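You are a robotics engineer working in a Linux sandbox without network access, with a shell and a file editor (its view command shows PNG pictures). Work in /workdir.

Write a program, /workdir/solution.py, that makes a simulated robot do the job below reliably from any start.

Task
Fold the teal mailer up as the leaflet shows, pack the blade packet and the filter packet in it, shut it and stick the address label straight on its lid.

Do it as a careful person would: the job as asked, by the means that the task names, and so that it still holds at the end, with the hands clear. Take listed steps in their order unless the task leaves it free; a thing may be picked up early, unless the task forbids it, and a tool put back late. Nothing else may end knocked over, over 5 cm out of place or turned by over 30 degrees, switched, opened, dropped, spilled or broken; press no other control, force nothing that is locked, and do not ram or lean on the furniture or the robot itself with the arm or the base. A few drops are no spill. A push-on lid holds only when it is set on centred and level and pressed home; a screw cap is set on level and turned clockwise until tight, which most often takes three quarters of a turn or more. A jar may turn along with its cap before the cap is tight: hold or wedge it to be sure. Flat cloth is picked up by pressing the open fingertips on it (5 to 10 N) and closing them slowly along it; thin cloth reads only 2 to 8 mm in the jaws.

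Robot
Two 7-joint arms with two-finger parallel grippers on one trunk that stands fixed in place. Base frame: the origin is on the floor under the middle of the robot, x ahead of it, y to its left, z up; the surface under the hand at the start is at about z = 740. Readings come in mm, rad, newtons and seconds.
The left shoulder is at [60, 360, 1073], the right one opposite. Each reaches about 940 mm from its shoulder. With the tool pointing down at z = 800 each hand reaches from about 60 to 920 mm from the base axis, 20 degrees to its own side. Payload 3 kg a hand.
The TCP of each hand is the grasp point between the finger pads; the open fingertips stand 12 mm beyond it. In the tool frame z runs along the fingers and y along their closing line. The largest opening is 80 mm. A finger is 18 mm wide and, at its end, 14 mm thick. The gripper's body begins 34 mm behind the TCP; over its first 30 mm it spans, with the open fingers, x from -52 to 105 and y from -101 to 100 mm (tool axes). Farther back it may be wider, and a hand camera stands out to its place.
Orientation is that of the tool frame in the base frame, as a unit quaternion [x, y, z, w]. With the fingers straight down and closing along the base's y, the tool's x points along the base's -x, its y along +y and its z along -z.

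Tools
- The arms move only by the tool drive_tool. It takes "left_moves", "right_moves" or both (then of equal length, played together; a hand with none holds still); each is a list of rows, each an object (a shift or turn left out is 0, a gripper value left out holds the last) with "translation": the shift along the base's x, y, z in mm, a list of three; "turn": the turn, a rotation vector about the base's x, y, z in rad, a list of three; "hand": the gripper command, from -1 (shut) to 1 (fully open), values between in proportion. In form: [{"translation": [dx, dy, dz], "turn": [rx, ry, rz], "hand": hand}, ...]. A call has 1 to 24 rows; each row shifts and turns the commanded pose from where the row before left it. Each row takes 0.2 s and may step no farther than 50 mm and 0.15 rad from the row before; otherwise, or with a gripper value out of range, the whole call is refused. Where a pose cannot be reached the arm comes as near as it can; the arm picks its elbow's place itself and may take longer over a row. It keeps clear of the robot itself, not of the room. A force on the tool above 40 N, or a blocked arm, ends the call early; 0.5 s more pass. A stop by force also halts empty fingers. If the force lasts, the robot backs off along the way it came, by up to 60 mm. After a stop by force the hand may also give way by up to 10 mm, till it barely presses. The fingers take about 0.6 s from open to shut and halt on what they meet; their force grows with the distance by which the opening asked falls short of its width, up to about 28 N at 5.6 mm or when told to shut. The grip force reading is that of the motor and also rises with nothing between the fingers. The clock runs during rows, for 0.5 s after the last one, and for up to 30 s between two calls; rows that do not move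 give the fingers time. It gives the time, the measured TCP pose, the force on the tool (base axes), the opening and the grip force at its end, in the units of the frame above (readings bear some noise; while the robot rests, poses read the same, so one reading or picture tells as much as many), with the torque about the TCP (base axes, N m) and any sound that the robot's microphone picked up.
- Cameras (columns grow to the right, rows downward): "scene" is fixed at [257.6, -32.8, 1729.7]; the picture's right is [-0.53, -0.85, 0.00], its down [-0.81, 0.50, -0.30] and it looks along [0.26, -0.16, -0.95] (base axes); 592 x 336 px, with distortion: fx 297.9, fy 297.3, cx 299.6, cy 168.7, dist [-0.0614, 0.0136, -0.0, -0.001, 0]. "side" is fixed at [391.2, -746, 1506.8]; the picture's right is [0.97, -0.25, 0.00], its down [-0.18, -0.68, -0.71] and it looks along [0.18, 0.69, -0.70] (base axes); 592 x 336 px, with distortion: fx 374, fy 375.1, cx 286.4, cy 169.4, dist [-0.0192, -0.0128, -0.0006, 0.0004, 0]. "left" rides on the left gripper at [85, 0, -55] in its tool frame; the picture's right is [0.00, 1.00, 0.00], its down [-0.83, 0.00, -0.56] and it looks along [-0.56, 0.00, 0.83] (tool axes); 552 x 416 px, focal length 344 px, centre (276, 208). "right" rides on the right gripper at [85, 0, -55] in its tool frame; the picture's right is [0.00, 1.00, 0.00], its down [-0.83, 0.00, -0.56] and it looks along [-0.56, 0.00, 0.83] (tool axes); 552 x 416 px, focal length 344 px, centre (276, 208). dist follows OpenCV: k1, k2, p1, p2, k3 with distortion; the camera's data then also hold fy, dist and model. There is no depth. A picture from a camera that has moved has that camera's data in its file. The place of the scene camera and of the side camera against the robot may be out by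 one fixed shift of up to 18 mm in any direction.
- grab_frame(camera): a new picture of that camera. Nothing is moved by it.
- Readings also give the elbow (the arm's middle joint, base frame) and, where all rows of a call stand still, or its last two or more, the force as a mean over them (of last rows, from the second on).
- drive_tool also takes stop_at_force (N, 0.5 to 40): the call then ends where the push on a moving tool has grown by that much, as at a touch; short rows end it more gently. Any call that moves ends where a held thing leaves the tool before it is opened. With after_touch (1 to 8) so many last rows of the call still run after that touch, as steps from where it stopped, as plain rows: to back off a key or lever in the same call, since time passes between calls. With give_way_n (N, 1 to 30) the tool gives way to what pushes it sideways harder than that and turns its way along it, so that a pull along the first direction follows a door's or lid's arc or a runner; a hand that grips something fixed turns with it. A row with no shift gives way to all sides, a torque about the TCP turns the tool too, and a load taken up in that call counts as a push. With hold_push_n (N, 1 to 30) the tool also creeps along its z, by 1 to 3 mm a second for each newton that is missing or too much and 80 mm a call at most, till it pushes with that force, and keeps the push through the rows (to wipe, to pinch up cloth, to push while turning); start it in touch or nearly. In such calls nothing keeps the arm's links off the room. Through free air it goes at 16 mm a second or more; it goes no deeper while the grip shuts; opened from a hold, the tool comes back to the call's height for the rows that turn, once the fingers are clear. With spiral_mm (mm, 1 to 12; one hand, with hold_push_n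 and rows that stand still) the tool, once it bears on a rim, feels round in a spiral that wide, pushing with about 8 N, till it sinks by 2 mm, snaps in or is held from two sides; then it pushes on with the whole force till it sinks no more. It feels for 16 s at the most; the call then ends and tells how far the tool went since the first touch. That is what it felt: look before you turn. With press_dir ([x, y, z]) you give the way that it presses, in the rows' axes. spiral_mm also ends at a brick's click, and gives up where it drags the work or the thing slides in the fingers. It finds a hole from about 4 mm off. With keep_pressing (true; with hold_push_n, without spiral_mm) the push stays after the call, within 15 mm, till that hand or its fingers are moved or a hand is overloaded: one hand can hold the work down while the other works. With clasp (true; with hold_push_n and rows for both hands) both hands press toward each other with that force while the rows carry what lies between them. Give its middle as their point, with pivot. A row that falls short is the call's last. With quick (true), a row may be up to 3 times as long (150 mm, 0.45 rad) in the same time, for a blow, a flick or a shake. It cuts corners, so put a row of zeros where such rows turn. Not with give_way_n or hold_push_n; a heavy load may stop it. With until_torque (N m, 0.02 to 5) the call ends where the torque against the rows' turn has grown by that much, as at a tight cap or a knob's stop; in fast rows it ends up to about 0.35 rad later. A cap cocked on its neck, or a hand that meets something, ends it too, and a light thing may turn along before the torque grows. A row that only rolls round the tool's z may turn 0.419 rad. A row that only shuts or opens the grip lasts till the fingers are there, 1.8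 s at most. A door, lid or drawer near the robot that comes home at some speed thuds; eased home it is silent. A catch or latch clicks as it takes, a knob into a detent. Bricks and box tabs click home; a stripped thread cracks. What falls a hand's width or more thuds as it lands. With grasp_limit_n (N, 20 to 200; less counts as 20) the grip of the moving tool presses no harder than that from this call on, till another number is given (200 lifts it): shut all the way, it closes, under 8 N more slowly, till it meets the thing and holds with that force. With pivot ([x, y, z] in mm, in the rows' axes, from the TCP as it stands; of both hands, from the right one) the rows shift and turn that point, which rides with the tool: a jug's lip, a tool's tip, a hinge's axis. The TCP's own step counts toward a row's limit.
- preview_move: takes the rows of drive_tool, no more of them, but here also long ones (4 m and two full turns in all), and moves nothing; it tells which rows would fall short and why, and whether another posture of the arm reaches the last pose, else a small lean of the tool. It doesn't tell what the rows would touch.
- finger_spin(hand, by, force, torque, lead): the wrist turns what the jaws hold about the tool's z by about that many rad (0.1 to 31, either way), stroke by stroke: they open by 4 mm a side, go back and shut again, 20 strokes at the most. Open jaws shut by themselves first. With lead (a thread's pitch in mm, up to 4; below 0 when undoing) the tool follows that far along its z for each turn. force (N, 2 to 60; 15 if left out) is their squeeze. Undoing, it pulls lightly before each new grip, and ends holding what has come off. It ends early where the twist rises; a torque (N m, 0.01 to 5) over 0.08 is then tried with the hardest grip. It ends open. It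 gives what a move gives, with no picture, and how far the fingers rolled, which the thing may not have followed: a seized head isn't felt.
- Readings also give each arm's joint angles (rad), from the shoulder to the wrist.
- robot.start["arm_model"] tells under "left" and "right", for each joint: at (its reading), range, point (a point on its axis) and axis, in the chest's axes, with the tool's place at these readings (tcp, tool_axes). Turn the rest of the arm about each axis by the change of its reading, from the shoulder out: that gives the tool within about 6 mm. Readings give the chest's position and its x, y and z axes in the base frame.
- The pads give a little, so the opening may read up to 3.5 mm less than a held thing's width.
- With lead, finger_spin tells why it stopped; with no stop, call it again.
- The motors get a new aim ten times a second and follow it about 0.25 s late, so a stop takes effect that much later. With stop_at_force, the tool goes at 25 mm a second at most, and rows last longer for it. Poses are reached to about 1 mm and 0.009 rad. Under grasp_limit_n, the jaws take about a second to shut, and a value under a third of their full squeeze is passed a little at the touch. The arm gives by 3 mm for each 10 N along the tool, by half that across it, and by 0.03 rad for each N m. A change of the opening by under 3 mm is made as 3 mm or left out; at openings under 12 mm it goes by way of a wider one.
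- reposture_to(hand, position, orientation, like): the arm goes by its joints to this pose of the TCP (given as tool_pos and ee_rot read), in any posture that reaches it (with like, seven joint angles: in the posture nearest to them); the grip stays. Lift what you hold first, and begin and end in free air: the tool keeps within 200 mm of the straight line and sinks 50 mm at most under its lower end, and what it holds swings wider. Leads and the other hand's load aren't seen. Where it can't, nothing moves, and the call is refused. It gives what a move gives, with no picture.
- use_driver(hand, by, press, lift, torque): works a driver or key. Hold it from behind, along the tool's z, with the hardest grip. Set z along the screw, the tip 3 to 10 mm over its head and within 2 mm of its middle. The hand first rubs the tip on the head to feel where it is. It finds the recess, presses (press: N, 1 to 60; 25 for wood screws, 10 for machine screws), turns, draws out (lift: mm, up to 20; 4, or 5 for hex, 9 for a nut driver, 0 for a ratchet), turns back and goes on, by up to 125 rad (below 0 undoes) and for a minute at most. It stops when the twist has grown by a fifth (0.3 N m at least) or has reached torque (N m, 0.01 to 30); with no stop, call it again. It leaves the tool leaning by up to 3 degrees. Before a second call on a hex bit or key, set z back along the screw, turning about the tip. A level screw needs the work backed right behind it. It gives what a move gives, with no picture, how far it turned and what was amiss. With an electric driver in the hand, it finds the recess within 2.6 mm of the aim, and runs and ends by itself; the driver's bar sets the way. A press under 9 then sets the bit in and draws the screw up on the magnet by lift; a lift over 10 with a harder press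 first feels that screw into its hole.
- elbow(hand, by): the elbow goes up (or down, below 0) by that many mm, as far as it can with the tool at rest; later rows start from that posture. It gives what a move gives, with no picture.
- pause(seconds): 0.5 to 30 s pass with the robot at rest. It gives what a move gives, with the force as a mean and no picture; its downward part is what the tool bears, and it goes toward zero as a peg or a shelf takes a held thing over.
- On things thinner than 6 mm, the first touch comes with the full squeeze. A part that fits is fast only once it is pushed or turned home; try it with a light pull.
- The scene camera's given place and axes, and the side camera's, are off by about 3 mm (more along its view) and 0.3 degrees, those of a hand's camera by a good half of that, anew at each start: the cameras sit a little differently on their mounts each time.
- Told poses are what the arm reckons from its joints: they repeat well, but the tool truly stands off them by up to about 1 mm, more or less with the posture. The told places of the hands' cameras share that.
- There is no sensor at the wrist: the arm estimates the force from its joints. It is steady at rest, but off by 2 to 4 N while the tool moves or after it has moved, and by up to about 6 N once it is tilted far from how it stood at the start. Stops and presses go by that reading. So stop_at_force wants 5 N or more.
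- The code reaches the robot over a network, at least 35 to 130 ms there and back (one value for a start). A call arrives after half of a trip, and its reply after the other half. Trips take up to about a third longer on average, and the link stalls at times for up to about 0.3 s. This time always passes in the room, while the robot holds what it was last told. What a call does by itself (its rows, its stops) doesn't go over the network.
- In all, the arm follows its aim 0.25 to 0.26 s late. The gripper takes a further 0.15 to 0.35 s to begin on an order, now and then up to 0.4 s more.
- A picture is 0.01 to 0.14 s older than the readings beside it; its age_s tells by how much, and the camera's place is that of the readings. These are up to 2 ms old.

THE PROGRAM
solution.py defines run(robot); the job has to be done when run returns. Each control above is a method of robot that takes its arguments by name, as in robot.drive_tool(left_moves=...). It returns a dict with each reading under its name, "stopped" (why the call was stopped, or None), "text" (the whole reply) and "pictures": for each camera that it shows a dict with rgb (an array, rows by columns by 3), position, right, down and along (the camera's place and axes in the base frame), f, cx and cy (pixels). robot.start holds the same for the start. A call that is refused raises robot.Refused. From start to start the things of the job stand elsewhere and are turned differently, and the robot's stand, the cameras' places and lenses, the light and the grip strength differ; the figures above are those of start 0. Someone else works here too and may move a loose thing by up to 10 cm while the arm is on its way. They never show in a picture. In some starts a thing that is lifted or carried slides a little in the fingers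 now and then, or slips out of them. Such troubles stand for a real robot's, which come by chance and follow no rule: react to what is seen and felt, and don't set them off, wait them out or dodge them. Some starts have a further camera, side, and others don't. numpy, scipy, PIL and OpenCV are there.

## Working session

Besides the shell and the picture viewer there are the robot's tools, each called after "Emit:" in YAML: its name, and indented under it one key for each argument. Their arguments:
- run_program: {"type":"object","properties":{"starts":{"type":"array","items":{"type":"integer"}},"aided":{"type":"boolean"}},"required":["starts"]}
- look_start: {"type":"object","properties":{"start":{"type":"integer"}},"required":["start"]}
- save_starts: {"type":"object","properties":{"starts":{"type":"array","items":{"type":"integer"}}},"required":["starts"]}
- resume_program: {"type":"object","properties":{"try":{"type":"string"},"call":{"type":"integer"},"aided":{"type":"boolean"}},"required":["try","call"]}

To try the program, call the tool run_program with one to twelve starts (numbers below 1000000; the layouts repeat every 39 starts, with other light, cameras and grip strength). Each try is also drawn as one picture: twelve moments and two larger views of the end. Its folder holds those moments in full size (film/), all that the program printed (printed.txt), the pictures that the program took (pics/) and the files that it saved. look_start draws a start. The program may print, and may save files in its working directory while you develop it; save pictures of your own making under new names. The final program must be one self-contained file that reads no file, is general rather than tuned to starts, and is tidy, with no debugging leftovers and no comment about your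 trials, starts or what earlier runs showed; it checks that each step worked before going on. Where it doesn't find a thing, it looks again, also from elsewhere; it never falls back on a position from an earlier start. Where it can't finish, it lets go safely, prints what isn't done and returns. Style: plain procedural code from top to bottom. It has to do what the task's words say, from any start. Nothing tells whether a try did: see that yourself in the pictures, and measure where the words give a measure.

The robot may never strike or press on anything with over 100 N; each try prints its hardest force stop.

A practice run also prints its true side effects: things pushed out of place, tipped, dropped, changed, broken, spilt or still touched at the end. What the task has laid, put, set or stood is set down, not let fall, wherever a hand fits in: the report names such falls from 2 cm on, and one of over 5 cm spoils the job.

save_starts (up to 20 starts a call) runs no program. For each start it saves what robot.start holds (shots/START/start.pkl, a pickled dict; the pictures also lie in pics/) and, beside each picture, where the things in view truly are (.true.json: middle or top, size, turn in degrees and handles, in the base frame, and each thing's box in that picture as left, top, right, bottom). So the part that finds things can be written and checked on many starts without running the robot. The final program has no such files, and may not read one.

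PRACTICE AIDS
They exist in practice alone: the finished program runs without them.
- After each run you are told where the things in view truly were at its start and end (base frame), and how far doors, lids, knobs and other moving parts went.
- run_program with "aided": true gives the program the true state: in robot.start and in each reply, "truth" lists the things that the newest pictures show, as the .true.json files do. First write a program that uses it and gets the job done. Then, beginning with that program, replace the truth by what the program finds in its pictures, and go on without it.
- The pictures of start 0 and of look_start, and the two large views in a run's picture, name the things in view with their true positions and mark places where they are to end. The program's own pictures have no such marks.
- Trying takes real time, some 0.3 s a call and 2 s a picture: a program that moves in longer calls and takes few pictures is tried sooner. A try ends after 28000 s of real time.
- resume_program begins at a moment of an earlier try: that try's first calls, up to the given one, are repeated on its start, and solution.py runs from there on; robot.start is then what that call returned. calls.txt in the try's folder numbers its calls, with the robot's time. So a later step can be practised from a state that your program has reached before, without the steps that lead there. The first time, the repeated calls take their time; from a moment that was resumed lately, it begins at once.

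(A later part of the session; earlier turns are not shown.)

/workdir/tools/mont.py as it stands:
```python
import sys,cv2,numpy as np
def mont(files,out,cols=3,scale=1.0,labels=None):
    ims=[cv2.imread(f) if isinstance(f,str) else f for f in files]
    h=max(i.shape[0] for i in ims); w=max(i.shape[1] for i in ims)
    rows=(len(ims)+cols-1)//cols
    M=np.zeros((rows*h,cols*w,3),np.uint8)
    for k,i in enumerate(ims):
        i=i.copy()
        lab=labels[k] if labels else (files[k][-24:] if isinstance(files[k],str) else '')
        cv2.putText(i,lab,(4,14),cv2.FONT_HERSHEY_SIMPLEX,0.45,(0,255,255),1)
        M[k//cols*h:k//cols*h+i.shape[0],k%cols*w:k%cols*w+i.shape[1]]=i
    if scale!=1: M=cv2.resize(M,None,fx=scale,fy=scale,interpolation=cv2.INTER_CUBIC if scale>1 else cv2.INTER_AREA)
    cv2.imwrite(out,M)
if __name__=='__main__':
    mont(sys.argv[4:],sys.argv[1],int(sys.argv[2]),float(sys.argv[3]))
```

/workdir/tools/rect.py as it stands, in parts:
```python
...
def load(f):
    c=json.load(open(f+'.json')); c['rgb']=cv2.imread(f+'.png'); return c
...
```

```bash
cd /workdir; cat dev/lib.py; cat dev/a.py; cat dev/c.py; cat dev/b.py
```

```text
import numpy as np, cv2, json, os
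from scipy.spatial.transform import Rotation as Rot, Slerp
S={}
HANDS=('left','right')
def A(*x): return np.array(x,float)
def unit(v): v=np.array(v,float); return v/np.linalg.norm(v)
def init(robot):
    S['robot']=robot; note(robot.start); S['grip']={'left':None,'right':None}
    sync()
def note(r):
    if 'left_tool_pos' in r: S['last']=r
    if 'truth' in r: S['truth']=r['truth']
    S['ncall']=S.get('ncall',-1)+1
    return r
def meas(h):
    r=S['last']; return np.array(r[h+'_tool_pos'],float),Rot.from_quat(r[h+'_ee_rot'])
def sync(hs=HANDS):
    for h in hs: S[h]=meas(h)
def force(h): return np.array(S['last'][h+'_ft_force'])
def T(name):
    for t in S['truth']:
        if t['name']==name or t['name']=='teal mailer '+name: return t
def angles():
    return ' '.join('%s=%.0f'%(''.join(w[0] for w in t['name'].split()[2:]) if t['name']!='teal mailer lid' else 'lid',t['now']) for t in sorted(S['truth'],key=lambda t:t['name']) if 'now' in t and 'mailer' in t['name'] and abs(t['now'])>2.5)
def set_frame(c,yaw):
    S['c']=A(c[0],c[1],740); S['Rm']=Rot.from_euler('z',yaw,degrees=True)
def W(p): return S['c']+S['Rm'].apply(p)
def M(p): return S['Rm'].inv().apply(np.array(p)-S['c'])
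def ori(z,x):
    "tool orientation in the mailer frame from approach z and rough x"
    z=unit(z); x=np.array(x,float); x=unit(x-z*(x@z))
    return Rot.from_matrix(np.c_[x,np.cross(z,x),z])
def pose(p,R,tip=(0,0,0)):
    "base-frame TCP pose that puts the tool point tip at mailer point p"
    Rw=S['Rm']*R
    return W(p)-Rw.apply(tip),Rw
def rows_for(h,wps,ns):
    p,R=S[h]; rows=[]
    for w,n in zip(wps,ns):
        if w is None: rows+=[{} for _ in range(n)]; continue
        dp=(w[0]-p)/n; dv=(w[1]*R.inv()).as_rotvec()/n
        for i in range(n):
            row={'translation':dp.tolist(),'turn':dv.tolist()}
            if len(w)>2 and w[2] is not None: row['hand']=float(np.clip(w[2]/40-1,-1,1))
            rows.append(row)
        p,R=w[0],w[1]
    return rows,(p,R)
def move(left=None,right=None,step=40,turn=0.13,hold=0,quiet=False,**kw):
    plan={h:(w if isinstance(w,list) else [w]) for h,w in(('left',left),('right',right)) if w is not None}
    m=max(len(w) for w in plan.values()); ns=[1]*m
    for h,wps in plan.items():
        wps+=[None]*(m-len(wps)); p,R=S[h]
        for i,w in enumerate(wps):
            if w is None: continue
            ns[i]=max(ns[i],int(np.ceil(np.linalg.norm(w[0]-p)/step)),int(np.ceil((w[1]*R.inv()).magnitude()/turn))); p,R=w[0],w[1]
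    rows={};end={}
    for h in plan: rows[h],end[h]=rows_for(h,plan[h],ns); rows[h]+=[{}]*hold
    N=sum(ns)+hold
    for k in range(0,N,24):
        r=note(S['robot'].drive_tool(**{h+'_moves':rows[h][k:k+24] for h in plan},**kw))
        if r['stopped']: break
    if r['stopped']:
        sync(plan); print('  STOP',r['stopped'][:70]); S['stops']=S.get('stops',0)+1
        if S['stops']>2: show('abort'); raise SystemExit
    else:
        for h in plan: S[h]=end[h]
    for h in plan:
        e=meas(h)[0]-S[h][0]; a=(meas(h)[1]*S[h][1].inv()).magnitude()
        if np.linalg.norm(e)>4 or a>0.04: print('  SHORT',h,np.round(S['Rm'].inv().apply(e),1),round(a,3),extra(r)) if not quiet else None
    if 'sound' in r['text']: print('  ',extra(r))
    return r
def extra(r):
    return [l for l in r['text'].split('\n') if not l.startswith(('stops so far','stopped in','time:','left_','right_','chest ','left joints allow','right joints allow'))]
def show(tag='',hs=HANDS):
    s=tag
    for h in hs:
        p,R=meas(h); s+=' | %s tip%s F%s g%.1f'%(h[0],np.round(M(p+R.apply([0,0,12])),1).tolist(),np.round(S['Rm'].inv().apply(force(h)),1).tolist(),S['last'][h+'_finger_gap'])
    m=T('teal mailer')
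    if m: s+=' | box%s y%s t%s'%(np.round(M(m['centre'])).astype(int).tolist(),m['yaw'],m['tilt'])
    print('%.1f'%S['last']['time'],s,'|',angles())
    with open('log.jsonl','a') as f: f.write(json.dumps({'tag':tag,'n':S['ncall'],'truth':S.get('truth'),'c':S['c'].tolist(),'Rm':S['Rm'].as_quat().tolist(),**{k:v for k,v in S['last'].items() if k.startswith(('left_','right_'))}})+'\n')
def pic(c):
    return note(S['robot'].grab_frame(camera=c))
def pause(t=0.5): return note(S['robot'].pause(seconds=t))
def lean(deg,az):
    "approach vector of a tool whose body leans deg towards azimuth az"
    d,a=np.radians(deg),np.radians(az); return A(-np.sin(d)*np.cos(a),-np.sin(d)*np.sin(a),-np.cos(d))
TIP=A(0,0,12)
def refit():
    "frame from the truth"
    m=T('teal mailer'); yaw=m['yaw']
    for n,s in(('right outer wall',1),('left outer wall',-1)):
        pass
    a,b=T('right outer wall'),T('left outer wall')
    if a and b:
        d=np.array(a['pivot'])-b['pivot']; yaw=np.degrees(np.arctan2(d[1],d[0]))
    set_frame(m['centre'],yaw)
def ang(n):
    t=T(n); return t['now'] if t else None
def press(h,n,dirn=(0,0,-1),rows=4,keep=False):
    r=note(S['robot'].drive_tool(**{h+'_moves':[{}]*rows},hold_push_n=n,press_dir=S['Rm'].apply(dirn).tolist(),keep_pressing=keep))
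    if r['stopped'] or extra(r): print('  press',r['stopped'],extra(r))
    sync([h]); return r
def tipat(p,n,R,g=0):
    "pose with the fingertips' end face centred over p and just touching the plane through p that is pushed along n"
    n=unit(n); k=R.inv().apply(n); h=9*abs(k[0])+(14+g/2)*abs(k[1])
    return pose(np.array(p,float)-n*h,R,TIP)
def rectp(u0,u1,v0,v1): return [(u0,v0),(u1,v0),(u1,v1),(u0,v1)]
PAN={'base':(None,None,None,rectp(-87,87,-53,53)),
 'fw':('base',(0,-54),(-1,0),rectp(-85,85,-112,-55)),
 'bw':('base',(0,54),(1,0),rectp(-85,85,55,111)),
 'lid':('bw',(0,112),(1,0),rectp(-77,77,113,216)),
 'tf':('lid',(0,216.6),(1,0),[(-74,218),(74,218),(73,252),(60,268),(-60,268),(-73,252)])}
for s,n in((1,'r'),(-1,'l')):
    mir=lambda p:[(s*x,y) for x,y in p]
    PAN[n+'fe']=('fw',(s*85,0),(0,-s),mir([(86,-57),(134,-57),(134,-92),(110,-107),(86,-110)]))
    PAN[n+'be']=('bw',(s*85,0),(0,-s),mir([(86,57),(134,57),(134,92),(110,107),(86,110)]))
    PAN[n+'ow']=('base',(s*88.2,0),(0,-s),mir(rectp(89,146,-55,55)))
    PAN[n+'wt']=(n+'ow',(s*146.3,0),(0,-s),mir(rectp(146.3,153.1,-51,51)))
    PAN[n+'iw']=(n+'wt',(s*153.1,0),(0,-s),mir([(154,-51),(208,-47),(208,47),(154,51)]))
    PAN[n+'lw']=('lid',(s*77,0),(0,-s),mir([(78,114),(100,124),(118,148),(126,175),(122,198),(78,212)]))
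def frame(name,ang):
    par,pv,ax,_=PAN[name]
    if par is None: return Rot.identity(),A(0,0,1.5)
    R0,t0=frame(par,ang); R=Rot.from_rotvec(np.radians(ang.get(name,0))*A(*ax,0)); p=A(*pv,0)
    return R0*R,t0+R0.apply(p-R.apply(p))
def finger_points(g=0):
    P=[]
    for z in np.arange(12,-25,-1.5):
        w=14+max(0,-6-z)*12/18; d=9+max(0,-6-z)/9
        P+=[(x*d,y*(w+g/2),z-12) for x in np.linspace(-1,1,7) for y in np.linspace(-1,1,9) if abs(x)==1 or abs(y)==1]
    return np.array(P)
def touch(name,ang,spot,R,face=-1,gap=0):
    "fingertip position (mailer frame) that just touches the panel's outer (-1) or inner (+1) face with its centre over spot"
    Rp,tp=frame(name,ang); Q=(Rp.inv()*R).apply(finger_points())+A(*spot,0)
    poly=np.array(PAN[name][3],np.float32)
    on=[cv2.pointPolygonTest(poly,(float(q[0]),float(q[1])),False)>=0 for q in Q]
    return tp+Rp.apply(A(*spot,face*(1.5+gap+(-face*Q[on,2]).max())))
def at(p,R,g=None): return (*pose(p,R,TIP),g)
def tip(h):
    p,R=S[h]; return M(p+R.apply(TIP))
def rot(h): return S['Rm'].inv()*S[h][1]
def shift(h,d,g=None): return (S[h][0]+S['Rm'].apply(d),S[h][1],g)
DOWN=ori([0,0,-1],[0,-1,0])
def hold(h,p,R,n=20,g=None,keep=True):
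    "press on the card under fingertip position p"
    low=R.apply(finger_points(S['last'][h+'_finger_gap'] if g is None else g))[:,2].min()
    move(**{h:at(A(p[0],p[1],3-low+3),R,g)},step=25)
    press(h,n,rows=6,keep=keep)
def drag(h,c,yaw,n=8):
    "slide the pressed blank to centre c, yaw"
    p,R=tip(h),rot(h); set_frame(c,yaw)
    move(**{h:at(p,R)},step=8,turn=0.05,hold_push_n=n,press_dir=[0,0,-1],quiet=True); sync([h])

SIDE={'left':-1,'right':1}
OTHER={'left':'right','right':'left'}
def tool(cam,lean=0,toward=0,s=1):
    "camera azimuth, lean and its azimuth in the mailer frame; s=-1 mirrors"
    if s<0: cam,toward=180-cam,180-toward
    c,t=np.radians([cam,toward])
    return Rot.from_rotvec(np.radians(lean)*A(-np.sin(t),np.cos(t),0))*ori([0,0,-1],[np.cos(c),np.sin(c),0])
HOME=Rot.from_quat([0,1,0,0])
def split(h,R):
    "swing and twist from the home orientation, the twist within the wrist's range"
    x,y,z,w=(R*HOME.inv()).as_quat(); t=2*np.arctan2(z,w)*SIDE[h]; t=((t+2.1)%(2*np.pi)-2.1)*SIDE[h]
    return (R*HOME.inv()*Rot.from_rotvec([0,0,-t])).as_rotvec(),t
def swing(h,w):
    "waypoints to w that turn the wrist the way it can go"
    (p0,R0),(p1,R1)=S[h],w[:2]; (a0,t0),(a1,t1)=split(h,R0),split(h,R1)
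    n=int(max(np.linalg.norm(p1-p0)/45,(abs(t1-t0)+np.linalg.norm(a1-a0))/0.14))+1
    return [(p0+k*(p1-p0),Rot.from_rotvec(a0+k*(a1-a0))*Rot.from_rotvec([0,0,t0+k*(t1-t0)])*HOME,w[2]) for k in np.arange(1,n+1)/n]
def fly(**plan): return move(**{h:swing(h,w) for h,w in plan.items()},step=48,turn=0.148)
def turned(h,pivot,rotvec,g=None):
    Q=Rot.from_rotvec(np.radians(rotvec)); return at(A(*pivot)+Q.apply(tip(h)-pivot),Q*rot(h),g)
EDGE=465
SIDE={'left':-1,'right':1}
def slide(n=5,**plan):
    move(**plan,step=5,turn=0.05,hold_push_n=n,press_dir=[0,0,-1],quiet=True); sync(plan)
def to_edge(c,yaw):
    R={h:ori([0,0,-1],[-SIDE[h],0,0]) for h in HANDS}
    corner={h:A(SIDE[h]*143.5,69,0) for h in HANDS}
    off={h:A(SIDE[h]*6,6,0) for h in HANDS}
    move(**{h:at(corner[h]+off[h]+A(0,0,120),R[h],0) for h in HANDS})
    move(**{h:at(corner[h]+off[h]+A(0,0,2.5),R[h],0) for h in HANDS},step=20)
    r=note(S['robot'].drive_tool(left_moves=[{}]*5,right_moves=[{}]*5,hold_push_n=5,press_dir=[0,0,-1])); sync(); show('down')
    def here(h): return at(A(*corner[h][:2],tip(h)[2]),R[h])
    slide(**{h:here(h) for h in HANDS}); show('in')
    c0,y0=S['c'][:2].copy(),S['Rm'].as_euler('zyx',degrees=True)[0]; way={h:[] for h in HANDS}
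    for k in np.linspace(0,1,5)[1:]:
        set_frame(c0+k*(A(*c)-c0),y0+k*(yaw-y0))
        for h in HANDS: way[h].append(here(h))
    slide(**way); show('pushed')
    move(**{h:[shift(h,off[h]*0.4+A(0,0,5)),shift(h,A(0,0,100))] for h in HANDS})
def front_wall():
    Rh=ori(lean(42,90),[0,-1,0]); Rf=ori(lean(44,-90),[0,1,0]); u=-32
    move(right=at(A(12,28,60),Rh,80),left=at(A(u,-135,70),Rf,0))
    move(right=at(A(12,28,11.5),Rh),left=at(A(u,-135,-18),Rf),step=15)
    move(left=at(A(u,-103,-20),Rf),step=10)
    press('right',14,rows=8,keep=True); show('held')
    def sweep(a,b):
        move(left=[at(touch('fw',{'fw':t},(u,-100),Rf),Rf) for t in np.linspace(a,b,int(abs(a-b)/8)+2)],step=10,hold=2,quiet=True); show('fw %d'%b)
    sweep(0,60); sweep(60,137); pause(20); sweep(137,70); 
    move(left=[shift('left',[0,-25,10]),shift('left',[-40,-40,120])],right=[shift('right',[0,0,30]),shift('right',[0,0,120])]); show('up')
def run(robot):
    init(robot); refit(); to_edge((EDGE+85,-60),-90); refit(); print(S['c']); front_wall(); pic('side')
def hold_flap(h):
    s=SIDE[h]; R=tool(0,15,0,s)
    fly(**{h:at(A(s*170,0,110),R,70)}); move(**{h:at(A(s*170,0,9),R)},step=25); press(h,22,rows=5,keep=True)
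def front_ear(h):
    s=SIDE[h]; n=h[0]+'fe'; R=tool(-90,10,0,s); st={'fw':86}
    P=[touch(n,{**st,n:a},(s*122,-87),R,gap=(6 if a==0 else 0)) for a in(0,15,30,45,60,75,90,105,120,135)]
    fly(**{h:at(P[0]+A(0,0,80),R,0)}); move(**{h:at(P[0],R)},step=25); show('.ear0',[h])
    move(**{h:[at(p,R) for p in P[1:]]},step=12,hold=2); show('ear',[h])
    move(**{h:[at(p,R) for p in P[-2:3:-1]]+[at(P[4]+A(s*4,0,70),R)]},step=20); show('.ear up',[h])
def pinch_front(h,u):
    s=SIDE[h]; R=tool(0,0,0,s)
    fly(**{h:at(A(s*u,-60,120),R,40)}); move(**{h:[at(A(s*u,-60,36),R)]},step=20)
    move(**{h:at(A(s*u,-60,36),R,0)},hold=4); move(**{h:at(A(s*u,-56.5,36),tool(0,4,-90,s),0)},step=2); show('.pinched',[h])
def flap(h,far=208):
    s=SIDE[h]; o=OTHER[h]; v=-10
    def corner(u,z,lean=0,g=0):
        k=np.radians(lean); return at(A(s*(u+(14+g/2)*np.cos(k)),v,z-(14+g/2)*np.sin(k)),tool(-90,lean,0,s),g)
    def arc(r,a,lean): return corner(88+r*np.cos(np.radians(a)),r*np.sin(np.radians(a)),lean)
    fly(**{h:corner(225,110,45)})
    flat=(*S[o],None)
    move(**{o:turned(o,(-s*far,0,0),(0,-s*np.degrees(95/(far+208)),0)),h:corner(222,55,45)},step=12)
    move(**{h:arc(106,31,45)},step=12); show('tilt'); pic('side')
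    move(**{o:flat},step=5); press(o,8,rows=4,keep=True); show('down')
    move(**{h:[arc(104,a,45*(90-a)/60) for a in np.linspace(40,90,6)]},step=12); show('raised')
    way=[corner(72,98,0,10),corner(55,85,0,26),corner(42,68,0,42)]
    move(**{h:way},step=6); show('over')
    move(**{h:[corner(42,50,0,42),corner(48,36,0,34),corner(55,28,0,26)]},step=5); show('down')
    move(**{h:[corner(65,26,0,12),corner(71,26,0,0)]},step=2,hold=5); show('shut')
    move(**{h:corner(60,26,0,22)},hold=3); move(**{h:shift(h,[0,0,80])}); show('off')
def run(robot):
    init(robot); refit()
    if robot.start['time']>1:
        robot.reposture_to(hand='left',position=[480,200,930],orientation=[0,1,0,0],like=[.2,.3,.1,1.9,0,1,.35]); pause(); sync()
    pinch_front('right',62); press('right',10,keep=True); front_ear('left'); flap('left')
    move(left=at(A(-150,-10,130),tool(-90),0)); move(right=shift('right',[0,0,0],30),hold=3); show('free'); pic('left'); pic('side')
    move(right=shift('right',[0,0,90])); show('free')
    hold_flap('right'); move(left=at(A(-20,-30,120),tool(-90),0)); move(left=at(A(-20,-30,42),tool(-90)),step=20)
    for v in (-53,-57,-61): move(left=at(A(-20,v,42),tool(-90)),step=3,hold=3); show('.open',['left'])
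    move(left=at(A(-20,-40,42),tool(-90)),step=10,hold=3); show('.back',['left'])
    move(left=at(A(-20,0,170),tool(-90))); pic('left')
SIDE={'left':-1,'right':1}
def turned(h,pivot,rotvec,g=None):
    "the hand's pose turned about a mailer-frame point"
    Q=Rot.from_rotvec(np.radians(rotvec)); return at(A(*pivot)+Q.apply(tip(h)-pivot),Q*rot(h),g)
def pinch_front(h,u):
    R=ori([0,0,-1],[SIDE[h],0,0])
    move(**{h:at(A(u,-60,110),R,50)}); move(**{h:[at(A(u,-60,36),R)]},step=20)
    move(**{h:at(A(u,-54,36),R,0)},step=2,hold=4); show('pinched',[h])
def back_wall():
    Rh=ori(lean(52,180),[1,0,0])
    move(left=at(A(-200,0,160),ori([0,0,-1],[0,1,0])))
    pinch_front('right',45)
    move(right=shift('right',[0,20,0]),step=10); set_frame(W([0,20,0]),S['Rm'].as_euler('zyx',degrees=True)[0]); show('moved',['right'])
    flat=(*S['right'],None)
    move(right=turned('right',(208,0,0),(0,14,0)),left=at(A(-165,170,70),Rh),step=20); show('tilt',['right']); print(T('left lid wing')); pic('side')
    move(left=[at(A(-155,170,28),Rh),at(A(-110,170,28),Rh)],step=12)
    move(right=flat,step=8); show('down')
    move(right=shift('right',[0,0,0],50),hold=3); move(right=shift('right',[0,0,70]))
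    move(right=at(A(0,-26,90),DOWN,70)); move(right=at(A(0,-26,14),DOWN),step=20); move(right=at(A(0,-26,5),DOWN),step=3); press('right',24,rows=6,keep=True); show('held')
    def sweep(a,b): 
        move(left=[at(touch('llw',{'bw':t},(-110,172),Rh),Rh) for t in np.linspace(a,b,int(abs(a-b)/7)+2)],step=20,hold=2); show('bw %d'%b)
    sweep(25,60); sweep(60,106); pic('side'); sweep(106,45)
    for n in (1,1,2,4):
        sweep(50,106)
        for i in range(n): pause(30)
        sweep(106,50)
def run(robot):
    init(robot); refit(); back_wall()
```

```bash
cd /workdir; cat tools/sim.py
```

```text
"offline replica with floating hands. usage: sim.py PROG.py [start] [key=val...]"
import sys,json,glob,pickle,numpy as np,os,mujoco,time
sys.path.insert(0,'/workdir/tools')
from geom import *; from kin import *
from mont import mont
H=('left','right')
LONG={'fw':'front wall','bw':'back wall','lid':'lid','tf':'tuck flap'}
for s,n in(('r','right'),('l','left')):
    for k,v in dict(fe='front ear',be='back ear',ow='outer wall',wt='wall top',iw='inner wall',lw='lid wing').items(): LONG[s+k]=n+' '+v
MY={k:{'fw':.23,'bw':.23,'lid':.21,'tf':.2}.get(k) or {'fe':.07,'be':.07,'ow':.15,'wt':.14,'iw':.14,'lw':.13}[k[1:]] for k in LONG}
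def fl(a): return ' '.join('%.6g'%x for x in np.ravel(a))
def wq(R): return np.roll(R.as_quat(),1)
class Sim:
    class Refused(Exception): pass
    def __init__(s,start=31,edge=465,mu=0.75,c=None,yaw=None,rest={},ik=True,lock=(),err=(0,0,0),things=()):
        s.start=pickle.load(open(f'/workdir/shots/{start}/start.pkl','rb')); th={}
        for f in glob.glob(f'/workdir/shots/{start}/pics/*.true.json'):
            for t in json.load(open(f))['things']: th[t['name']]=t
        c=c or th['teal mailer']['centre'][:2]; yaw=th['teal mailer']['yaw'] if yaw is None else yaw
        s.err=np.array(err,float); assets=''; s.verts={}
        def mesh(n,V,x=''):
            nonlocal assets; lo,hi=V.min(0),V.max(0)
            if len(V)==8 and np.all((V==lo)|(V==hi)):
                s.verts[n]=V; return f'<geom name="{n}" type="box" pos="{fl((lo+hi)/2000)}" size="{fl((hi-lo)/2000)}" {x}/>'
            assets+=f'<mesh name="{n}" vertex="{fl(V/1000)}"/>'; s.verts[n]=V
            return f'<geom name="{n}" type="mesh" mesh="{n}" {x}/>'
        def panel(n):
            par,pv,ax,poly=PAN[n]
            j=f'<joint name="{n}" pos="{fl(np.r_[pv,0]/1000)}" axis="{fl([*ax,0])}" armature="2e-5" damping="0.002" range="-170 180"/>' if par else '<freejoint name="base"/>'
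            at='' if par else f'pos="{c[0]/1000} {c[1]/1000} 0.7416" euler="0 0 {yaw}"'
            return f'<body name="{n}" {at}>{j}{mesh(n,slab(poly),"density=%r friction=%r"%("150","0.5"))}'+''.join(panel(k) for k in PAN if PAN[k][0]==n)+'</body>'
        bodies=panel('base'); eq=act=''
        for h in H:
            P=hand_parts(0); g=lambda n:mesh(h[0].upper()+n,P[n],f'mass="0" friction="{mu}" priority="2"')
            b=''.join(f'<joint name="{h}{i}" type="slide" axis="{fl(np.eye(3)[i])}" stiffness="5500" damping="250"/>' for i in range(3))
            b+=f'<joint name="{h}b" type="ball" stiffness="33" damping="1.5"/><inertial pos="0 0 0" mass="2" diaginertia=".02 .02 .02"/>'
            b+=''.join(g(n) for n in P if n[0]!='f')
            for sg,n in((1,'f+'),(-1,'f-')):
                b+=f'<body name="{h}{n}" gravcomp="1"><joint name="{h}{n}" type="slide" axis="0 {sg} 0" damping="100" armature="0.5" range="0 0.041" solreflimit="0.005 1" solimplimit="0.99 0.999 0.001"/><inertial pos="0 0 0" mass=".05" diaginertia="1e-5 1e-5 1e-5"/>{g(n+"tip")}{g(n+"mid")}</body>'
            bodies+=f'<body name="{h}" gravcomp="1">{b}</body>'
            eq+=f'<joint joint1="{h}f+" joint2="{h}f-" solref="0.005 1" solimp="0.99 0.999 0.001"/>'
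            act+=f'<position joint="{h}f+" kp="20000" forcerange="-56 56"/>'
        s.things={}
        for n in things:
            if n not in th: continue
            t=th[n]; V=box(*[(-x/2,x/2) for x in t['size']]); s.things[n]=t['size']
            bodies+=f'<body name="{n}" pos="{t["centre"][0]/1000} {t["centre"][1]/1000} {(740.1+t["size"][2]/2)/1000}" euler="0 0 {t["yaw"]}"><freejoint/>{mesh(n,V,"density=%r friction=%r"%("500","0.5"))}</body>'
        ex=''.join(f'<exclude body1="{h}f+" body2="{h}f-"/>' for h in H)+''.join(f'<exclude body1="{x}ow" body2="{x}iw"/>' for x in 'lr')
        xml=f'''<mujoco><option timestep="0.0025" integrator="implicitfast" cone="elliptic" impratio="10"><flag multiccd="enable"/></option>
<default><geom solref="0.005 1" solimp="0.98 0.995 0.0003"/></default><asset>{assets}</asset>
<worldbody><geom name="table" type="box" pos="{edge/1000+.35} 0 0.725" size=".35 1 .015" friction="0.7" priority="1"/>{bodies}</worldbody>
<contact>{ex}</contact><equality>{eq}</equality><actuator>{act}</actuator></mujoco>'''
        s.m=m=mujoco.MjModel.from_xml_string(xml); s.d=d=mujoco.MjData(m); s.edge=edge
        s.K=list(LONG); s.j=np.array([m.joint(k).id for k in s.K]); s.qa=m.jnt_qposadr[s.j]; s.my=np.array([MY[k] for k in s.K])
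        s.rest=np.radians([rest.get(k,0) for k in s.K]); s.mx=np.where(s.rest!=0,np.abs(s.rest)/0.644+0.175,0); d.qpos[s.qa]=s.rest; s.relax=np.where(s.rest!=0,0.85,1.0); s.locked=set()
        for x in lock:
            for k in('ow','wt','iw'): i=s.K.index(x+k); d.qpos[s.qa[i]]=np.pi/2
        s.ha={h:m.joint(h+'0').qposadr[0] for h in H}; s.ik=ik
        s.arm={h:Arm(s.start['arm_model'][h]) for h in H}; s.q={h:np.array(s.start[h+'_joint angles']) for h in H}
        s.cmd={h:[np.array(s.start[h+'_tool_pos']),Rot.from_quat(s.start[h+'_ee_rot']),80.] for h in H}; s.g={h:80. for h in H}; s.keep={}
        for h in H: s.place(h)
        s.n=-1; s.log={}; s.W={}; s.shots=[]; s.gn=[m.geom(i).name for i in range(m.ngeom)]; s.tick(30); s.start.update(s.reply())
    def place(s,h):
        a=s.ha[h]; p,R,g=s.cmd[h]; s.d.qpos[a:a+9]=np.r_[(p+s.err)/1000,wq(R),g/2000,g/2000]; s.aim(h,p,R)
    def aim(s,h,p,R): a=s.ha[h]; s.m.qpos_spring[a:a+7]=np.r_[(p+s.err)/1000,wq(R)]
    def force(s,h): a=s.ha[h]; return 5500*(s.d.qpos[a:a+3]-s.m.qpos_spring[a:a+3])
    def tick(s,n=1):
        m,d=s.m,s.d
        for _ in range(n):
            q=d.qpos[s.qa]; s.mx=np.maximum(s.mx,np.abs(q)); e0=0.19+0.42*np.maximum(s.mx-0.19,0)
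            s.relax=np.where(np.abs(q-s.rest)>0.95*e0*s.relax,s.relax+(0.85-s.relax)*0.01/7*s.fast,s.relax); e=e0*s.relax
            s.rest=np.clip(s.rest,q-e,q+e); k=s.my/e0; r=s.rest.copy()
            for x in 'lr':
                I=[s.K.index(x+n) for n in('ow','wt','iw')]
                if x not in s.locked and abs(q[I[0]]-np.pi/2)<0.08 and abs(q[I].sum()-1.5*np.pi)<0.06: s.locked.add(x); print('   click',x)
                if x in s.locked: k[I]=8; r[I]=np.pi/2
            m.jnt_stiffness[s.j]=k; m.qpos_spring[s.qa]=r
            for i,h in enumerate(H):
                if h in s.keep:
                    N,u=s.keep[h]; dv=u*np.clip(1.5*(N+s.force(h)@u),-16,16)*0.01; s.cmd[h][0]=s.cmd[h][0]+dv; a=s.ha[h]; m.qpos_spring[a:a+3]+=dv/1000
                t=s.cmd[h][2]; t=t if t>0.01 else -6; s.g[h]+=np.clip(t-s.g[h],-1.35,1.35); d.ctrl[i]=s.g[h]/2000
            mujoco.mj_step(m,d,4); s.nt=getattr(s,'nt',0)+1
            if s.nt%5==0:
                f=np.zeros(6); tot={}
                for i,(a,b) in enumerate(d.contact.geom):
                    a,b=sorted((s.gn[a],s.gn[b]))
                    if a[0] in 'LR' or s.verbose and 'table' not in(a,b): mujoco.mj_contactForce(m,d,i,f); tot[a,b]=tot.get((a,b),0)+f[0]
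                for k,v in tot.items(): s.log[k]=max(s.log.get(k,0),v)
    verbose=False; fast=1
    def gap(s,h): a=s.ha[h]; return 1000*(s.d.qpos[a+7]+s.d.qpos[a+8])
    def truth(s):
        d=s.d; out=[]
        for n,k in [('teal mailer','base')]+[(n,n) for n in s.things]:
            b=d.body(k); R=b.xmat.reshape(3,3)
            out.append({'name':n,'centre':(b.xpos*1000).round(1).tolist(),'yaw':round(float(np.degrees(np.arctan2(R[1,0],R[0,0]))),1),'tilt':round(float(np.degrees(np.arccos(min(1,R[2,2]))))),'size':s.things.get(n)})
        for k,a,j in zip(s.K,s.qa,s.j): out.append({'name':'teal mailer '+LONG[k],'now':round(float(np.degrees(d.qpos[a])),1),'pivot':(d.xanchor[j]*1000).tolist(),'centre':(d.body(k).xipos*1000).tolist()})
        return out
    def reply(s,stopped=None):
        s.n+=1; r={'stopped':stopped,'text':'time:','time':s.d.time,'truth':s.truth(),'pictures':{}}
        for h in H:
            a=s.ha[h]; q=s.d.qpos
            r.update({h+'_tool_pos':(q[a:a+3]*1000-s.err).tolist(),h+'_ee_rot':np.roll(q[a+3:a+7],-1).tolist(),h+'_finger_gap':max(0,s.gap(h)),h+'_ft_force':s.force(h).tolist(),h+'_finger_force':0,h+'_joint angles':s.q[h].tolist()})
        return r
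    def report(s):
        c=' '.join('%s/%s:%.0f'%(a.replace('tip',''),b,v) for (a,b),v in sorted(s.log.items()) if v>0.05)
        w=' '.join('!%s=%s'%kv for kv in s.W.items()); s.log={}; s.W={}
        return c+' '+w
    def snap(s,tag=''):
        G=[{},{},{},{}]; b=s.d.body('base'); yaw=np.arctan2(b.xmat[3],b.xmat[0]); Q=Rot.from_euler('z',-yaw); c=np.r_[b.xpos[:2]*1000,740]
        for n,V in s.verts.items():
            b=s.d.body(s.m.geom(n).bodyid[0]); G[0 if n in PAN else 1 if n[0]=='L' else 2 if n[0]=='R' else 3][n]=Q.apply(V@b.xmat.reshape(3,3).T+b.xpos*1000-c)
        s.shots.append((tag,list(zip(G,(TEAL,CL,CR,(200,200,200))))))
    def film(s,views=((-60,30),),cols=4,size=(400,320),sc=0.85):
        ims=[render(g,az,el,ctr=np.array([0,20,70]),s=sc,size=size,title=t) for t,g in s.shots for az,el in views]
        if ims: mont(ims,'/workdir/out/sim.png',cols,1,['']*len(ims))
    def check(s,hs):
        if not s.ik: return
        def w(k,v,t=''):
            if v<s.W.get(k,(1e9,))[0]: s.W[k]=(round(float(v),2),t)
        for h in hs:
            s.q[h],e=s.arm[h].ik(s.cmd[h][0],s.cmd[h][1].as_matrix(),s.q[h],it=14); mg=s.arm[h].margin(s.q[h])
            if e>3: w(h+'_unreach',-e)
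            if mg.min()<0.08: w(h+'_lim',mg.min(),'j%d'%(mg.argmin()+1))
        C={h:s.arm[h].caps(s.q[h]) for h in H}
        for a,A in C['left'].items():
            for b,B in C['right'].items():
                dd=segd(A[0],A[1],B[0],B[1])-A[2]-B[2]
                if dd<15: w('arms',dd,a+'/'+b)
        for h in hs:
            z=min((min(c[0][2],c[1][2])-c[2],n) for n,c in C[h].items())
            if z[0]<770: w(h+'_low',z[0]-740,z[1])
    def pause(s,seconds): s.fast=max(1,seconds/0.6); s.tick(int(seconds*100/s.fast)); s.fast=1; return s.reply()
    def grab_frame(s,camera): return s.reply()
    def reposture_to(s,hand,position,orientation,like=None):
        s.keep.pop(hand,None); s.cmd[hand][:2]=np.array(position),Rot.from_quat(orientation); s.place(hand); s.g[hand]=s.cmd[hand][2]
        if like is not None: s.q[hand]=np.array(like,float)
        for i in range(4): s.q[hand],e=s.arm[hand].ik(s.cmd[hand][0],s.cmd[hand][1].as_matrix(),s.q[hand])
        s.check([hand]); s.tick(20); return s.reply()
    def drive_tool(s,left_moves=None,right_moves=None,hold_push_n=None,press_dir=None,keep_pressing=False,stop_at_force=None,**kw):
        mv={h:m for h,m in(('left',left_moves),('right',right_moves)) if m}; N=len(next(iter(mv.values()))); assert N<=24; stop=None
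        for h in mv:
            s.keep.pop(h,None)
            if hold_push_n: s.keep[h]=(hold_push_n,np.array(press_dir,float) if press_dir is not None else s.cmd[h][1].apply([0,0,1]))
        F0={h:s.force(h) for h in mv}
        if hold_push_n:
            for i in range(500):
                if all(-s.force(h)@s.keep[h][1]>0.8*hold_push_n for h in mv): break
                s.tick()
        for i in range(N):
            D={h:(np.array(m[i].get('translation',[0,0,0.])),np.array(m[i].get('turn',[0,0,0.]))) for h,m in mv.items()}; n=20
            for h,(dp,v) in D.items():
                assert np.linalg.norm(dp)<=50.001 and np.linalg.norm(v)<=0.1501,(dp,v)
                if 'hand' in mv[h][i]: s.cmd[h][2]=(mv[h][i]['hand']+1)*40
                if stop_at_force: n=max(n,int(np.linalg.norm(dp)/25*100))
            dR={h:Rot.from_rotvec(v/n) for h,(dp,v) in D.items()}
            for k in range(n):
                for h,(dp,v) in D.items(): S=s.cmd[h]; S[0]=S[0]+dp/n; S[1]=dR[h]*S[1]; s.aim(h,S[0],S[1])
                s.tick()
                if k%4==3:
                    for h in H:
                        a=s.m.joint(h+'0').dofadr[0]; F=s.d.qfrc_constraint[a:a+3]
                        if np.linalg.norm(F)>40: stop='40 N on '+h; s.keep.pop(h,None)
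                        elif stop_at_force and h in mv and np.linalg.norm(F-F0[h])>stop_at_force: stop='touch '+h
                    if stop: break
            s.check(mv)
            if stop: break
        if stop:
            for h in mv: a=s.ha[h]; s.cmd[h][0]=s.d.qpos[a:a+3]*1000-s.err; s.aim(h,*s.cmd[h][:2])
        s.tick(50)
        if not keep_pressing:
            for h in mv: s.keep.pop(h,None)
        return s.reply(stop)
def go(files,fn='run',views=((-60,30),),cols=4,**kw):
    rb=Sim(**kw); G={}
    for f in files: exec(compile(open('/workdir/'+f).read(),f,'exec'),G)
    sh=G['show']
    def show(tag='',*a,**k):
        sh(tag,*a,**k); r=rb.report()
        if r.strip(): print('       ',r)
        if not tag.startswith('.'): rb.snap(tag)
    G['show']=show; os.chdir('/workdir/out'); t=time.time()
    try: G[fn](rb) if isinstance(fn,str) else fn(G,rb)
    finally: print('calls',rb.n,'time',round(rb.d.time),'cpu',round(time.time()-t)); rb.film(views,cols)
    return rb
```

View /workdir/start0/pics/000_scene.png

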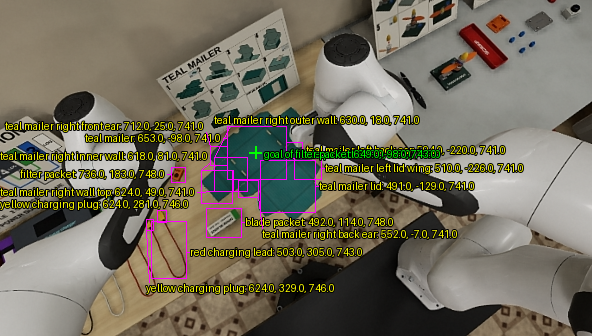

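```bash
cd /workdir; cat tools/geom.py tools/kin.py tools/rect.py tools/top.py tools/mont.py; ls runs; python3 -c "
import json,glob
th={}
for f in glob.glob('shots/31/pics/*.true.json'):
    j=json.load(open(f))
    for t in j['things']: th[t['name']]=t
print(j.keys())
for k,t in th.items():
    if 'ear' in k or 'wall' in k: continue
    print(t)
"
```

```text
import numpy as np, cv2, itertools
from scipy.spatial.transform import Rotation as Rot
from scipy.spatial import ConvexHull
def box(x,y,z): return np.array(list(itertools.product(x,y,z)),float)
def cyl(r,z0,z1,n=12):
    a=np.arange(n)*2*np.pi/n
    return np.array([[r*np.cos(t),r*np.sin(t),z] for t in a for z in(z0,z1)])
def hand_parts(g):
    P={}
    for s,n in((1,'f+'),(-1,'f-')):
        P[n+'tip']=box((-9,9),(s*g/2,s*(g/2+14)),(-6,12))
        P[n+'mid']=np.r_[box((-9,9),(s*(g/2+7),s*(g/2+14)),(-6,)),box((-11,11),(s*(g/2+10),s*(g/2+26)),(-24,-37))]
    P['body']=np.r_[box((-12,12),(-95,95),(-34,)),box((-21,21),(-103,103),(-45,)),box((-21,21),(-97,97),(-100,)),box((-32,32),(-25,25),(-100,))]
    P['block']=box((-52,-24),(-20,20),(-38,-80))
    c=box((-13,13),(-16,16),(-13,13)); P['cam']=Rot.from_rotvec([0,-0.597,0]).apply(c)+[87,0,-60]
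    P['stalk']=np.r_[box((22,),(-6,6),(-80,-92)),box((76,),(-6,6),(-60,-72))]
    P['wrist']=cyl(45,-100,-215)
    return P
def slab(poly,t=1.5): return np.array([[x,y,z] for x,y in poly for z in(-t,t)],float)
def rectp(u0,u1,v0,v1): return [(u0,v0),(u1,v0),(u1,v1),(u0,v1)]
def mir(p,s): return [(s*x,y) for x,y in p]
PAN={'base':(None,None,None,rectp(-87,87,-53,53)),
 'fw':('base',(0,-54),(-1,0),rectp(-85,85,-112,-55)),
 'bw':('base',(0,54),(1,0),rectp(-85,85,55,111)),
 'lid':('bw',(0,112),(1,0),rectp(-77,77,113,216)),
 'tf':('lid',(0,216.6),(1,0),[(-74,218),(74,218),(73,252),(60,268),(-60,268),(-73,252)])}
for s,n in((1,'r'),(-1,'l')):
    PAN[n+'fe']=('fw',(s*85,0),(0,-s),mir([(86,-57),(134,-57),(134,-92),(110,-107),(86,-110)],s))
    PAN[n+'be']=('bw',(s*85,0),(0,-s),mir([(86,57),(134,57),(134,92),(110,107),(86,110)],s))
    PAN[n+'ow']=('base',(s*88.2,0),(0,-s),mir(rectp(89,146,-55,55),s))
    PAN[n+'wt']=(n+'ow',(s*146.3,0),(0,-s),mir(rectp(146.3,153.1,-51,51),s))
    PAN[n+'iw']=(n+'wt',(s*153.1,0),(0,-s),mir([(154,-51),(208,-47),(208,47),(154,51)],s))
    PAN[n+'lw']=('lid',(s*77,0),(0,-s),mir([(78,114),(100,124),(118,148),(126,175),(122,198),(78,212)],s))
def frames(ang):
    F={}
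    for n,(par,pv,ax,_) in PAN.items():
        if par is None: F[n]=(Rot.identity(),np.array([0,0,1.5])); continue
        R0,t0=F[par]; R=Rot.from_rotvec(np.radians(ang.get(n,0))*np.array([*ax,0.])); p=np.array([*pv,0.])
        F[n]=(R0*R,t0+R0.apply(p-R.apply(p)))
    return F
def box_parts(ang):
    F=frames(ang); return {n:F[n][0].apply(slab(PAN[n][3]))+F[n][1] for n in PAN}
def placed(p,R,g): return {n:R.apply(v)+p for n,v in hand_parts(g).items()}
def gjk(A,B):
    "distance of two convex point sets (0 if they overlap)"
    from scipy.optimize import nnls
    D=(A[:,None]-B[None]).reshape(-1,3)
    x,_=nnls(np.r_[D.T,np.full((1,len(D)),1e4)],np.array([0,0,0,1e4]),maxiter=2000)
    return float(np.linalg.norm(D.T@x/x.sum()))
def clear(PA,PB,lim=40):
    out=[]
    for a,A in PA.items():
        for b,B in PB.items():
            if np.linalg.norm(np.maximum(0,np.maximum(A.min(0)-B.max(0),B.min(0)-A.max(0))))>lim: continue
            out.append((round(gjk(A,B),1),a,b))
    return sorted(out)
def render(groups,az,el,ctr=(0,20,50),s=1.6,size=(640,480),title=''):
    a,e=np.radians(az),np.radians(el)
    f=np.array([np.cos(e)*np.cos(a),np.cos(e)*np.sin(a),np.sin(e)]); r=np.array([-np.sin(a),np.cos(a),0]); u=np.cross(f,r)
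    W,H=size; im=np.full((H,W,3),235,np.uint8); Z=np.full((H,W),-1e9); ID=np.zeros((H,W),int); k=0
    for parts,col in groups:
        for n,V in parts.items():
            Q=np.c_[(V-ctr)@r*s+W/2,H/2-(V-ctr)@u*s,(V-ctr)@f*s]; h=ConvexHull(Q); k+=1
            for t,eq in zip(h.simplices,h.equations):
                if eq[2]<1e-3: continue
                q=Q[t,:2]; x0,y0=np.maximum(np.floor(q.min(0)).astype(int),0); x1,y1=np.minimum(np.ceil(q.max(0)).astype(int)+1,(W,H))
                if x1<=x0 or y1<=y0: continue
                m=np.zeros((y1-y0,x1-x0),np.uint8); cv2.fillConvexPoly(m,np.round((q-(x0,y0))*16).astype(np.int32),1,shift=4)
                X,Y=np.meshgrid(np.arange(x0,x1),np.arange(y0,y1)); z=np.clip(-(eq[0]*X+eq[1]*Y+eq[3])/eq[2],Q[t,2].min(),Q[t,2].max())
                m=(m>0)&(z>Z[y0:y1,x0:x1]); Z[y0:y1,x0:x1][m]=z[m]; ID[y0:y1,x0:x1][m]=k
                im[y0:y1,x0:x1][m]=np.array(col)*(0.55+0.45*abs(eq[:3]@np.array([0.3,-0.6,0.74])))
    ed=(ID!=np.roll(ID,1,0))|(ID!=np.roll(ID,1,1)); im[ed]=im[ed]//3
    if abs(el)<1: y=int(H/2+ctr[2]*s); cv2.line(im,(0,y),(W,y),(0,0,0),1)
    cv2.putText(im,title,(4,16),0,0.5,(0,0,200),1)
    return im
TEAL=(170,170,40); CL=(230,170,170); CR=(150,170,240)
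import numpy as np
from scipy.spatial.transform import Rotation as Rot
def skew(a): return np.array([[0,-a[2],a[1]],[a[2],0,-a[0]],[-a[1],a[0],0]])
class Arm:
    def __init__(s,m,chest=(0,0,1073)):
        s.q0=np.array(m['at']); s.lim=np.array(m['range']); s.P=np.array(m['point'])+chest; s.A=np.array(m['axis']); s.A/=np.linalg.norm(s.A,axis=1)[:,None]
        s.t=np.array(m['tcp'])+chest; s.R=Rot.from_matrix(np.array(m['tool_axes']).T).as_matrix(); s.K=[skew(a) for a in s.A]; s.K2=[k@k for k in s.K]
    def fk(s,q):
        R=np.eye(3); t=np.zeros(3); P=[];A=[]
        for i in range(7):
            p=R@s.P[i]+t; P.append(p); A.append(R@s.A[i]); d=q[i]-s.q0[i]
            R=R@(np.eye(3)+np.sin(d)*s.K[i]+(1-np.cos(d))*s.K2[i]); t=p-R@s.P[i]
        return R@s.t+t,R@s.R,np.array(P),np.array(A)
    def ik(s,p,Rt,q,it=25):
        q=q.copy(); mid=s.lim.mean(1); rng=(s.lim[:,1]-s.lim[:,0])/2
        for k in range(it):
            t,R,P,A=s.fk(q); e=np.r_[(p-t)/300,Rot.from_matrix(Rt@R.T).as_rotvec()]
            if k>2 and np.abs(e).max()<3e-4: break
            J=np.r_[np.cross(A,t-P).T/300,A.T]; Ji=J.T@np.linalg.inv(J@J.T+2e-3*np.eye(6))
            x=(q-mid)/rng; g=-0.25*x**7; g[2]-=0.02*q[2]
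            dq=Ji@e+((np.eye(7)-Ji@J)@g if k<it-6 else 0); q=np.clip(q+dq*min(1,0.4/np.abs(dq).max()),s.lim[:,0],s.lim[:,1])
        t,R,P,A=s.fk(q)
        return q,np.linalg.norm(p-t)+200*Rot.from_matrix(Rt@R.T).magnitude()
    def margin(s,q): return np.minimum(q-s.lim[:,0],s.lim[:,1]-q)
    def caps(s,q):
        t,R,P,A=s.fk(q); z=R[:,2]
        f=P[4]-A[4]*np.sign(A[4]@(P[4]-P[3]))*384
        return {'upper':(P[0],P[2],65),'elbow':(P[3]-A[3]*45,P[3]+A[3]*45,60),'fore':(f,P[4],62),'w5':(P[4]-A[5]*70,P[4]+A[5]*70,52),'w6':(t-z*150,t-z*240,48)}
def segd(a,b,c,d):
    s=np.linspace(0,1,15)[:,None]; X=a+(b-a)*s; v=d-c; k=np.clip((X-c)@v/(v@v),0,1)
    return np.linalg.norm(X-c-k[:,None]*v,axis=1).min()
import cv2,json,numpy as np
def load(f):
    c=json.load(open(f+'.json')); c['rgb']=cv2.imread(f+'.png'); return c
def proj(c,P):
    d=P-np.array(c['position']); z=d@np.array(c['along']); x=d@np.array(c['right'])/z; y=d@np.array(c['down'])/z
    if 'dist' in c:
        k1,k2,p1,p2,k3=c['dist']; r=x*x+y*y; s=1+k1*r+k2*r*r+k3*r**3
        x,y=x*s+2*p1*x*y+p2*(r+2*x*x), y*s+p1*(r+2*y*y)+2*p2*x*y
    return np.stack([c['cx']+c['f']*x,c['cy']+c.get('fy',c['f'])*y],-1)
def rect(c,o,a,b,ar,br,s,grid=10):
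    A,B=np.meshgrid(np.arange(ar[0],ar[1],1/s),np.arange(br[1],br[0],-1/s))
    P=np.array(o,float)+A[...,None]*np.array(a,float)+B[...,None]*np.array(b,float)
    q=proj(c,P).astype(np.float32)-0.5
    im=cv2.remap(c['rgb'],q[...,0],q[...,1],cv2.INTER_CUBIC)
    if grid:
        ov=im.copy()
        for g in range(int(np.ceil(ar[0]/grid))*grid,int(ar[1]),grid):
            x=int((g-ar[0])*s); cv2.line(ov,(x,0),(x,im.shape[0]),(0,0,255),1); cv2.putText(im,str(g),(x+1,10),0,0.35,(0,255,255),1); cv2.putText(ov,str(g),(x+1,10),0,0.35,(0,255,255),1)
        for g in range(int(np.ceil(br[0]/grid))*grid,int(br[1]),grid):
            y=int((br[1]-g)*s); cv2.line(ov,(0,y),(im.shape[1],y),(0,0,255),1); cv2.putText(im,str(g),(1,y-1),0,0.35,(0,255,255),1); cv2.putText(ov,str(g),(1,y-1),0,0.35,(0,255,255),1)
        im=cv2.addWeighted(im,0.7,ov,0.3,0)
    return im
import sys,glob,json,cv2,numpy as np
sys.path.insert(0,'/workdir/tools')
from rect import *; from mont import mont
ims=[];L=[]
for s in map(int,sys.argv[2:]):
    c=load(f'/workdir/shots/{s}/pics/000_{sys.argv[1]}')
    im=rect(c,(0,0,740),(0,-1,0),(1,0,0),(-550,600),(150,1050),0.42,grid=100); ims.append(im); L.append(str(s))
mont(ims,'/workdir/out/m.png',4,1,L)
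import sys,cv2,numpy as np
def mont(files,out,cols=3,scale=1.0,labels=None):
    ims=[cv2.imread(f) if isinstance(f,str) else f for f in files]
    h=max(i.shape[0] for i in ims); w=max(i.shape[1] for i in ims)
    rows=(len(ims)+cols-1)//cols
    M=np.zeros((rows*h,cols*w,3),np.uint8)
    for k,i in enumerate(ims):
        i=i.copy()
        lab=labels[k] if labels else (files[k][-24:] if isinstance(files[k],str) else '')
        cv2.putText(i,lab,(4,14),cv2.FONT_HERSHEY_SIMPLEX,0.45,(0,255,255),1)
        M[k//cols*h:k//cols*h+i.shape[0],k%cols*w:k%cols*w+i.shape[1]]=i
    if scale!=1: M=cv2.resize(M,None,fx=scale,fy=scale,interpolation=cv2.INTER_CUBIC if scale>1 else cv2.INTER_AREA)
    cv2.imwrite(out,M)
if __name__=='__main__':
    mont(sys.argv[4:],sys.argv[1],int(sys.argv[2]),float(sys.argv[3]))
003_start31
004_start31
005_start31
006_start31
007_start31
008_start31
009_start31
010_start31
011_start31
012_start31
013_start31
014_start31
015_start31
016_start31
017_start31
018_start31
019_start31
020_start31
021_start31
022_start31
023_start31
024_start31
025_start31
026_start31
dict_keys(['time_s', 'things'])
{'name': 'teal mailer', 'centre': [595.0, -122.0, 741.0], 'size': [176.0, 108.0, 3.0], 'yaw': -90.0, 'tilt': 0, 'foot_top_z': [740.0, 743.0], 'box': [0, 115, 117, 200]}
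{'name': 'blade packet', 'centre': [574.0, 214.0, 748.0], 'size': [110.0, 34.0, 17.0], 'yaw': 47.0, 'tilt': 0, 'foot_top_z': [740.0, 757.0], 'box': [271, 102, 360, 189]}
{'name': 'teal mailer inside', 'top': [599.0, -122.0, 743.0], 'size': [132.0, 81.0], 'yaw': -90.0}
{'name': 'filter packet', 'centre': [721.0, 181.0, 748.0], 'size': [62.0, 42.0, 17.0], 'yaw': -72.0, 'tilt': 0, 'foot_top_z': [740.0, 757.0], 'box': [259, 227, 311, 267]}
{'name': 'address label', 'centre': [614.0, -404.0, 815.0], 'size': [50.0, 75.0, 0.0], 'yaw': -94.0, 'tilt': 0, 'foot_top_z': [815.0, 816.0]}
{'name': 'label feeder', 'centre': [659.0, -407.0, 777.0], 'size': [120.0, 118.0, 75.0], 'yaw': -94.0, 'tilt': 0, 'foot_top_z': [740.0, 815.0]}
```

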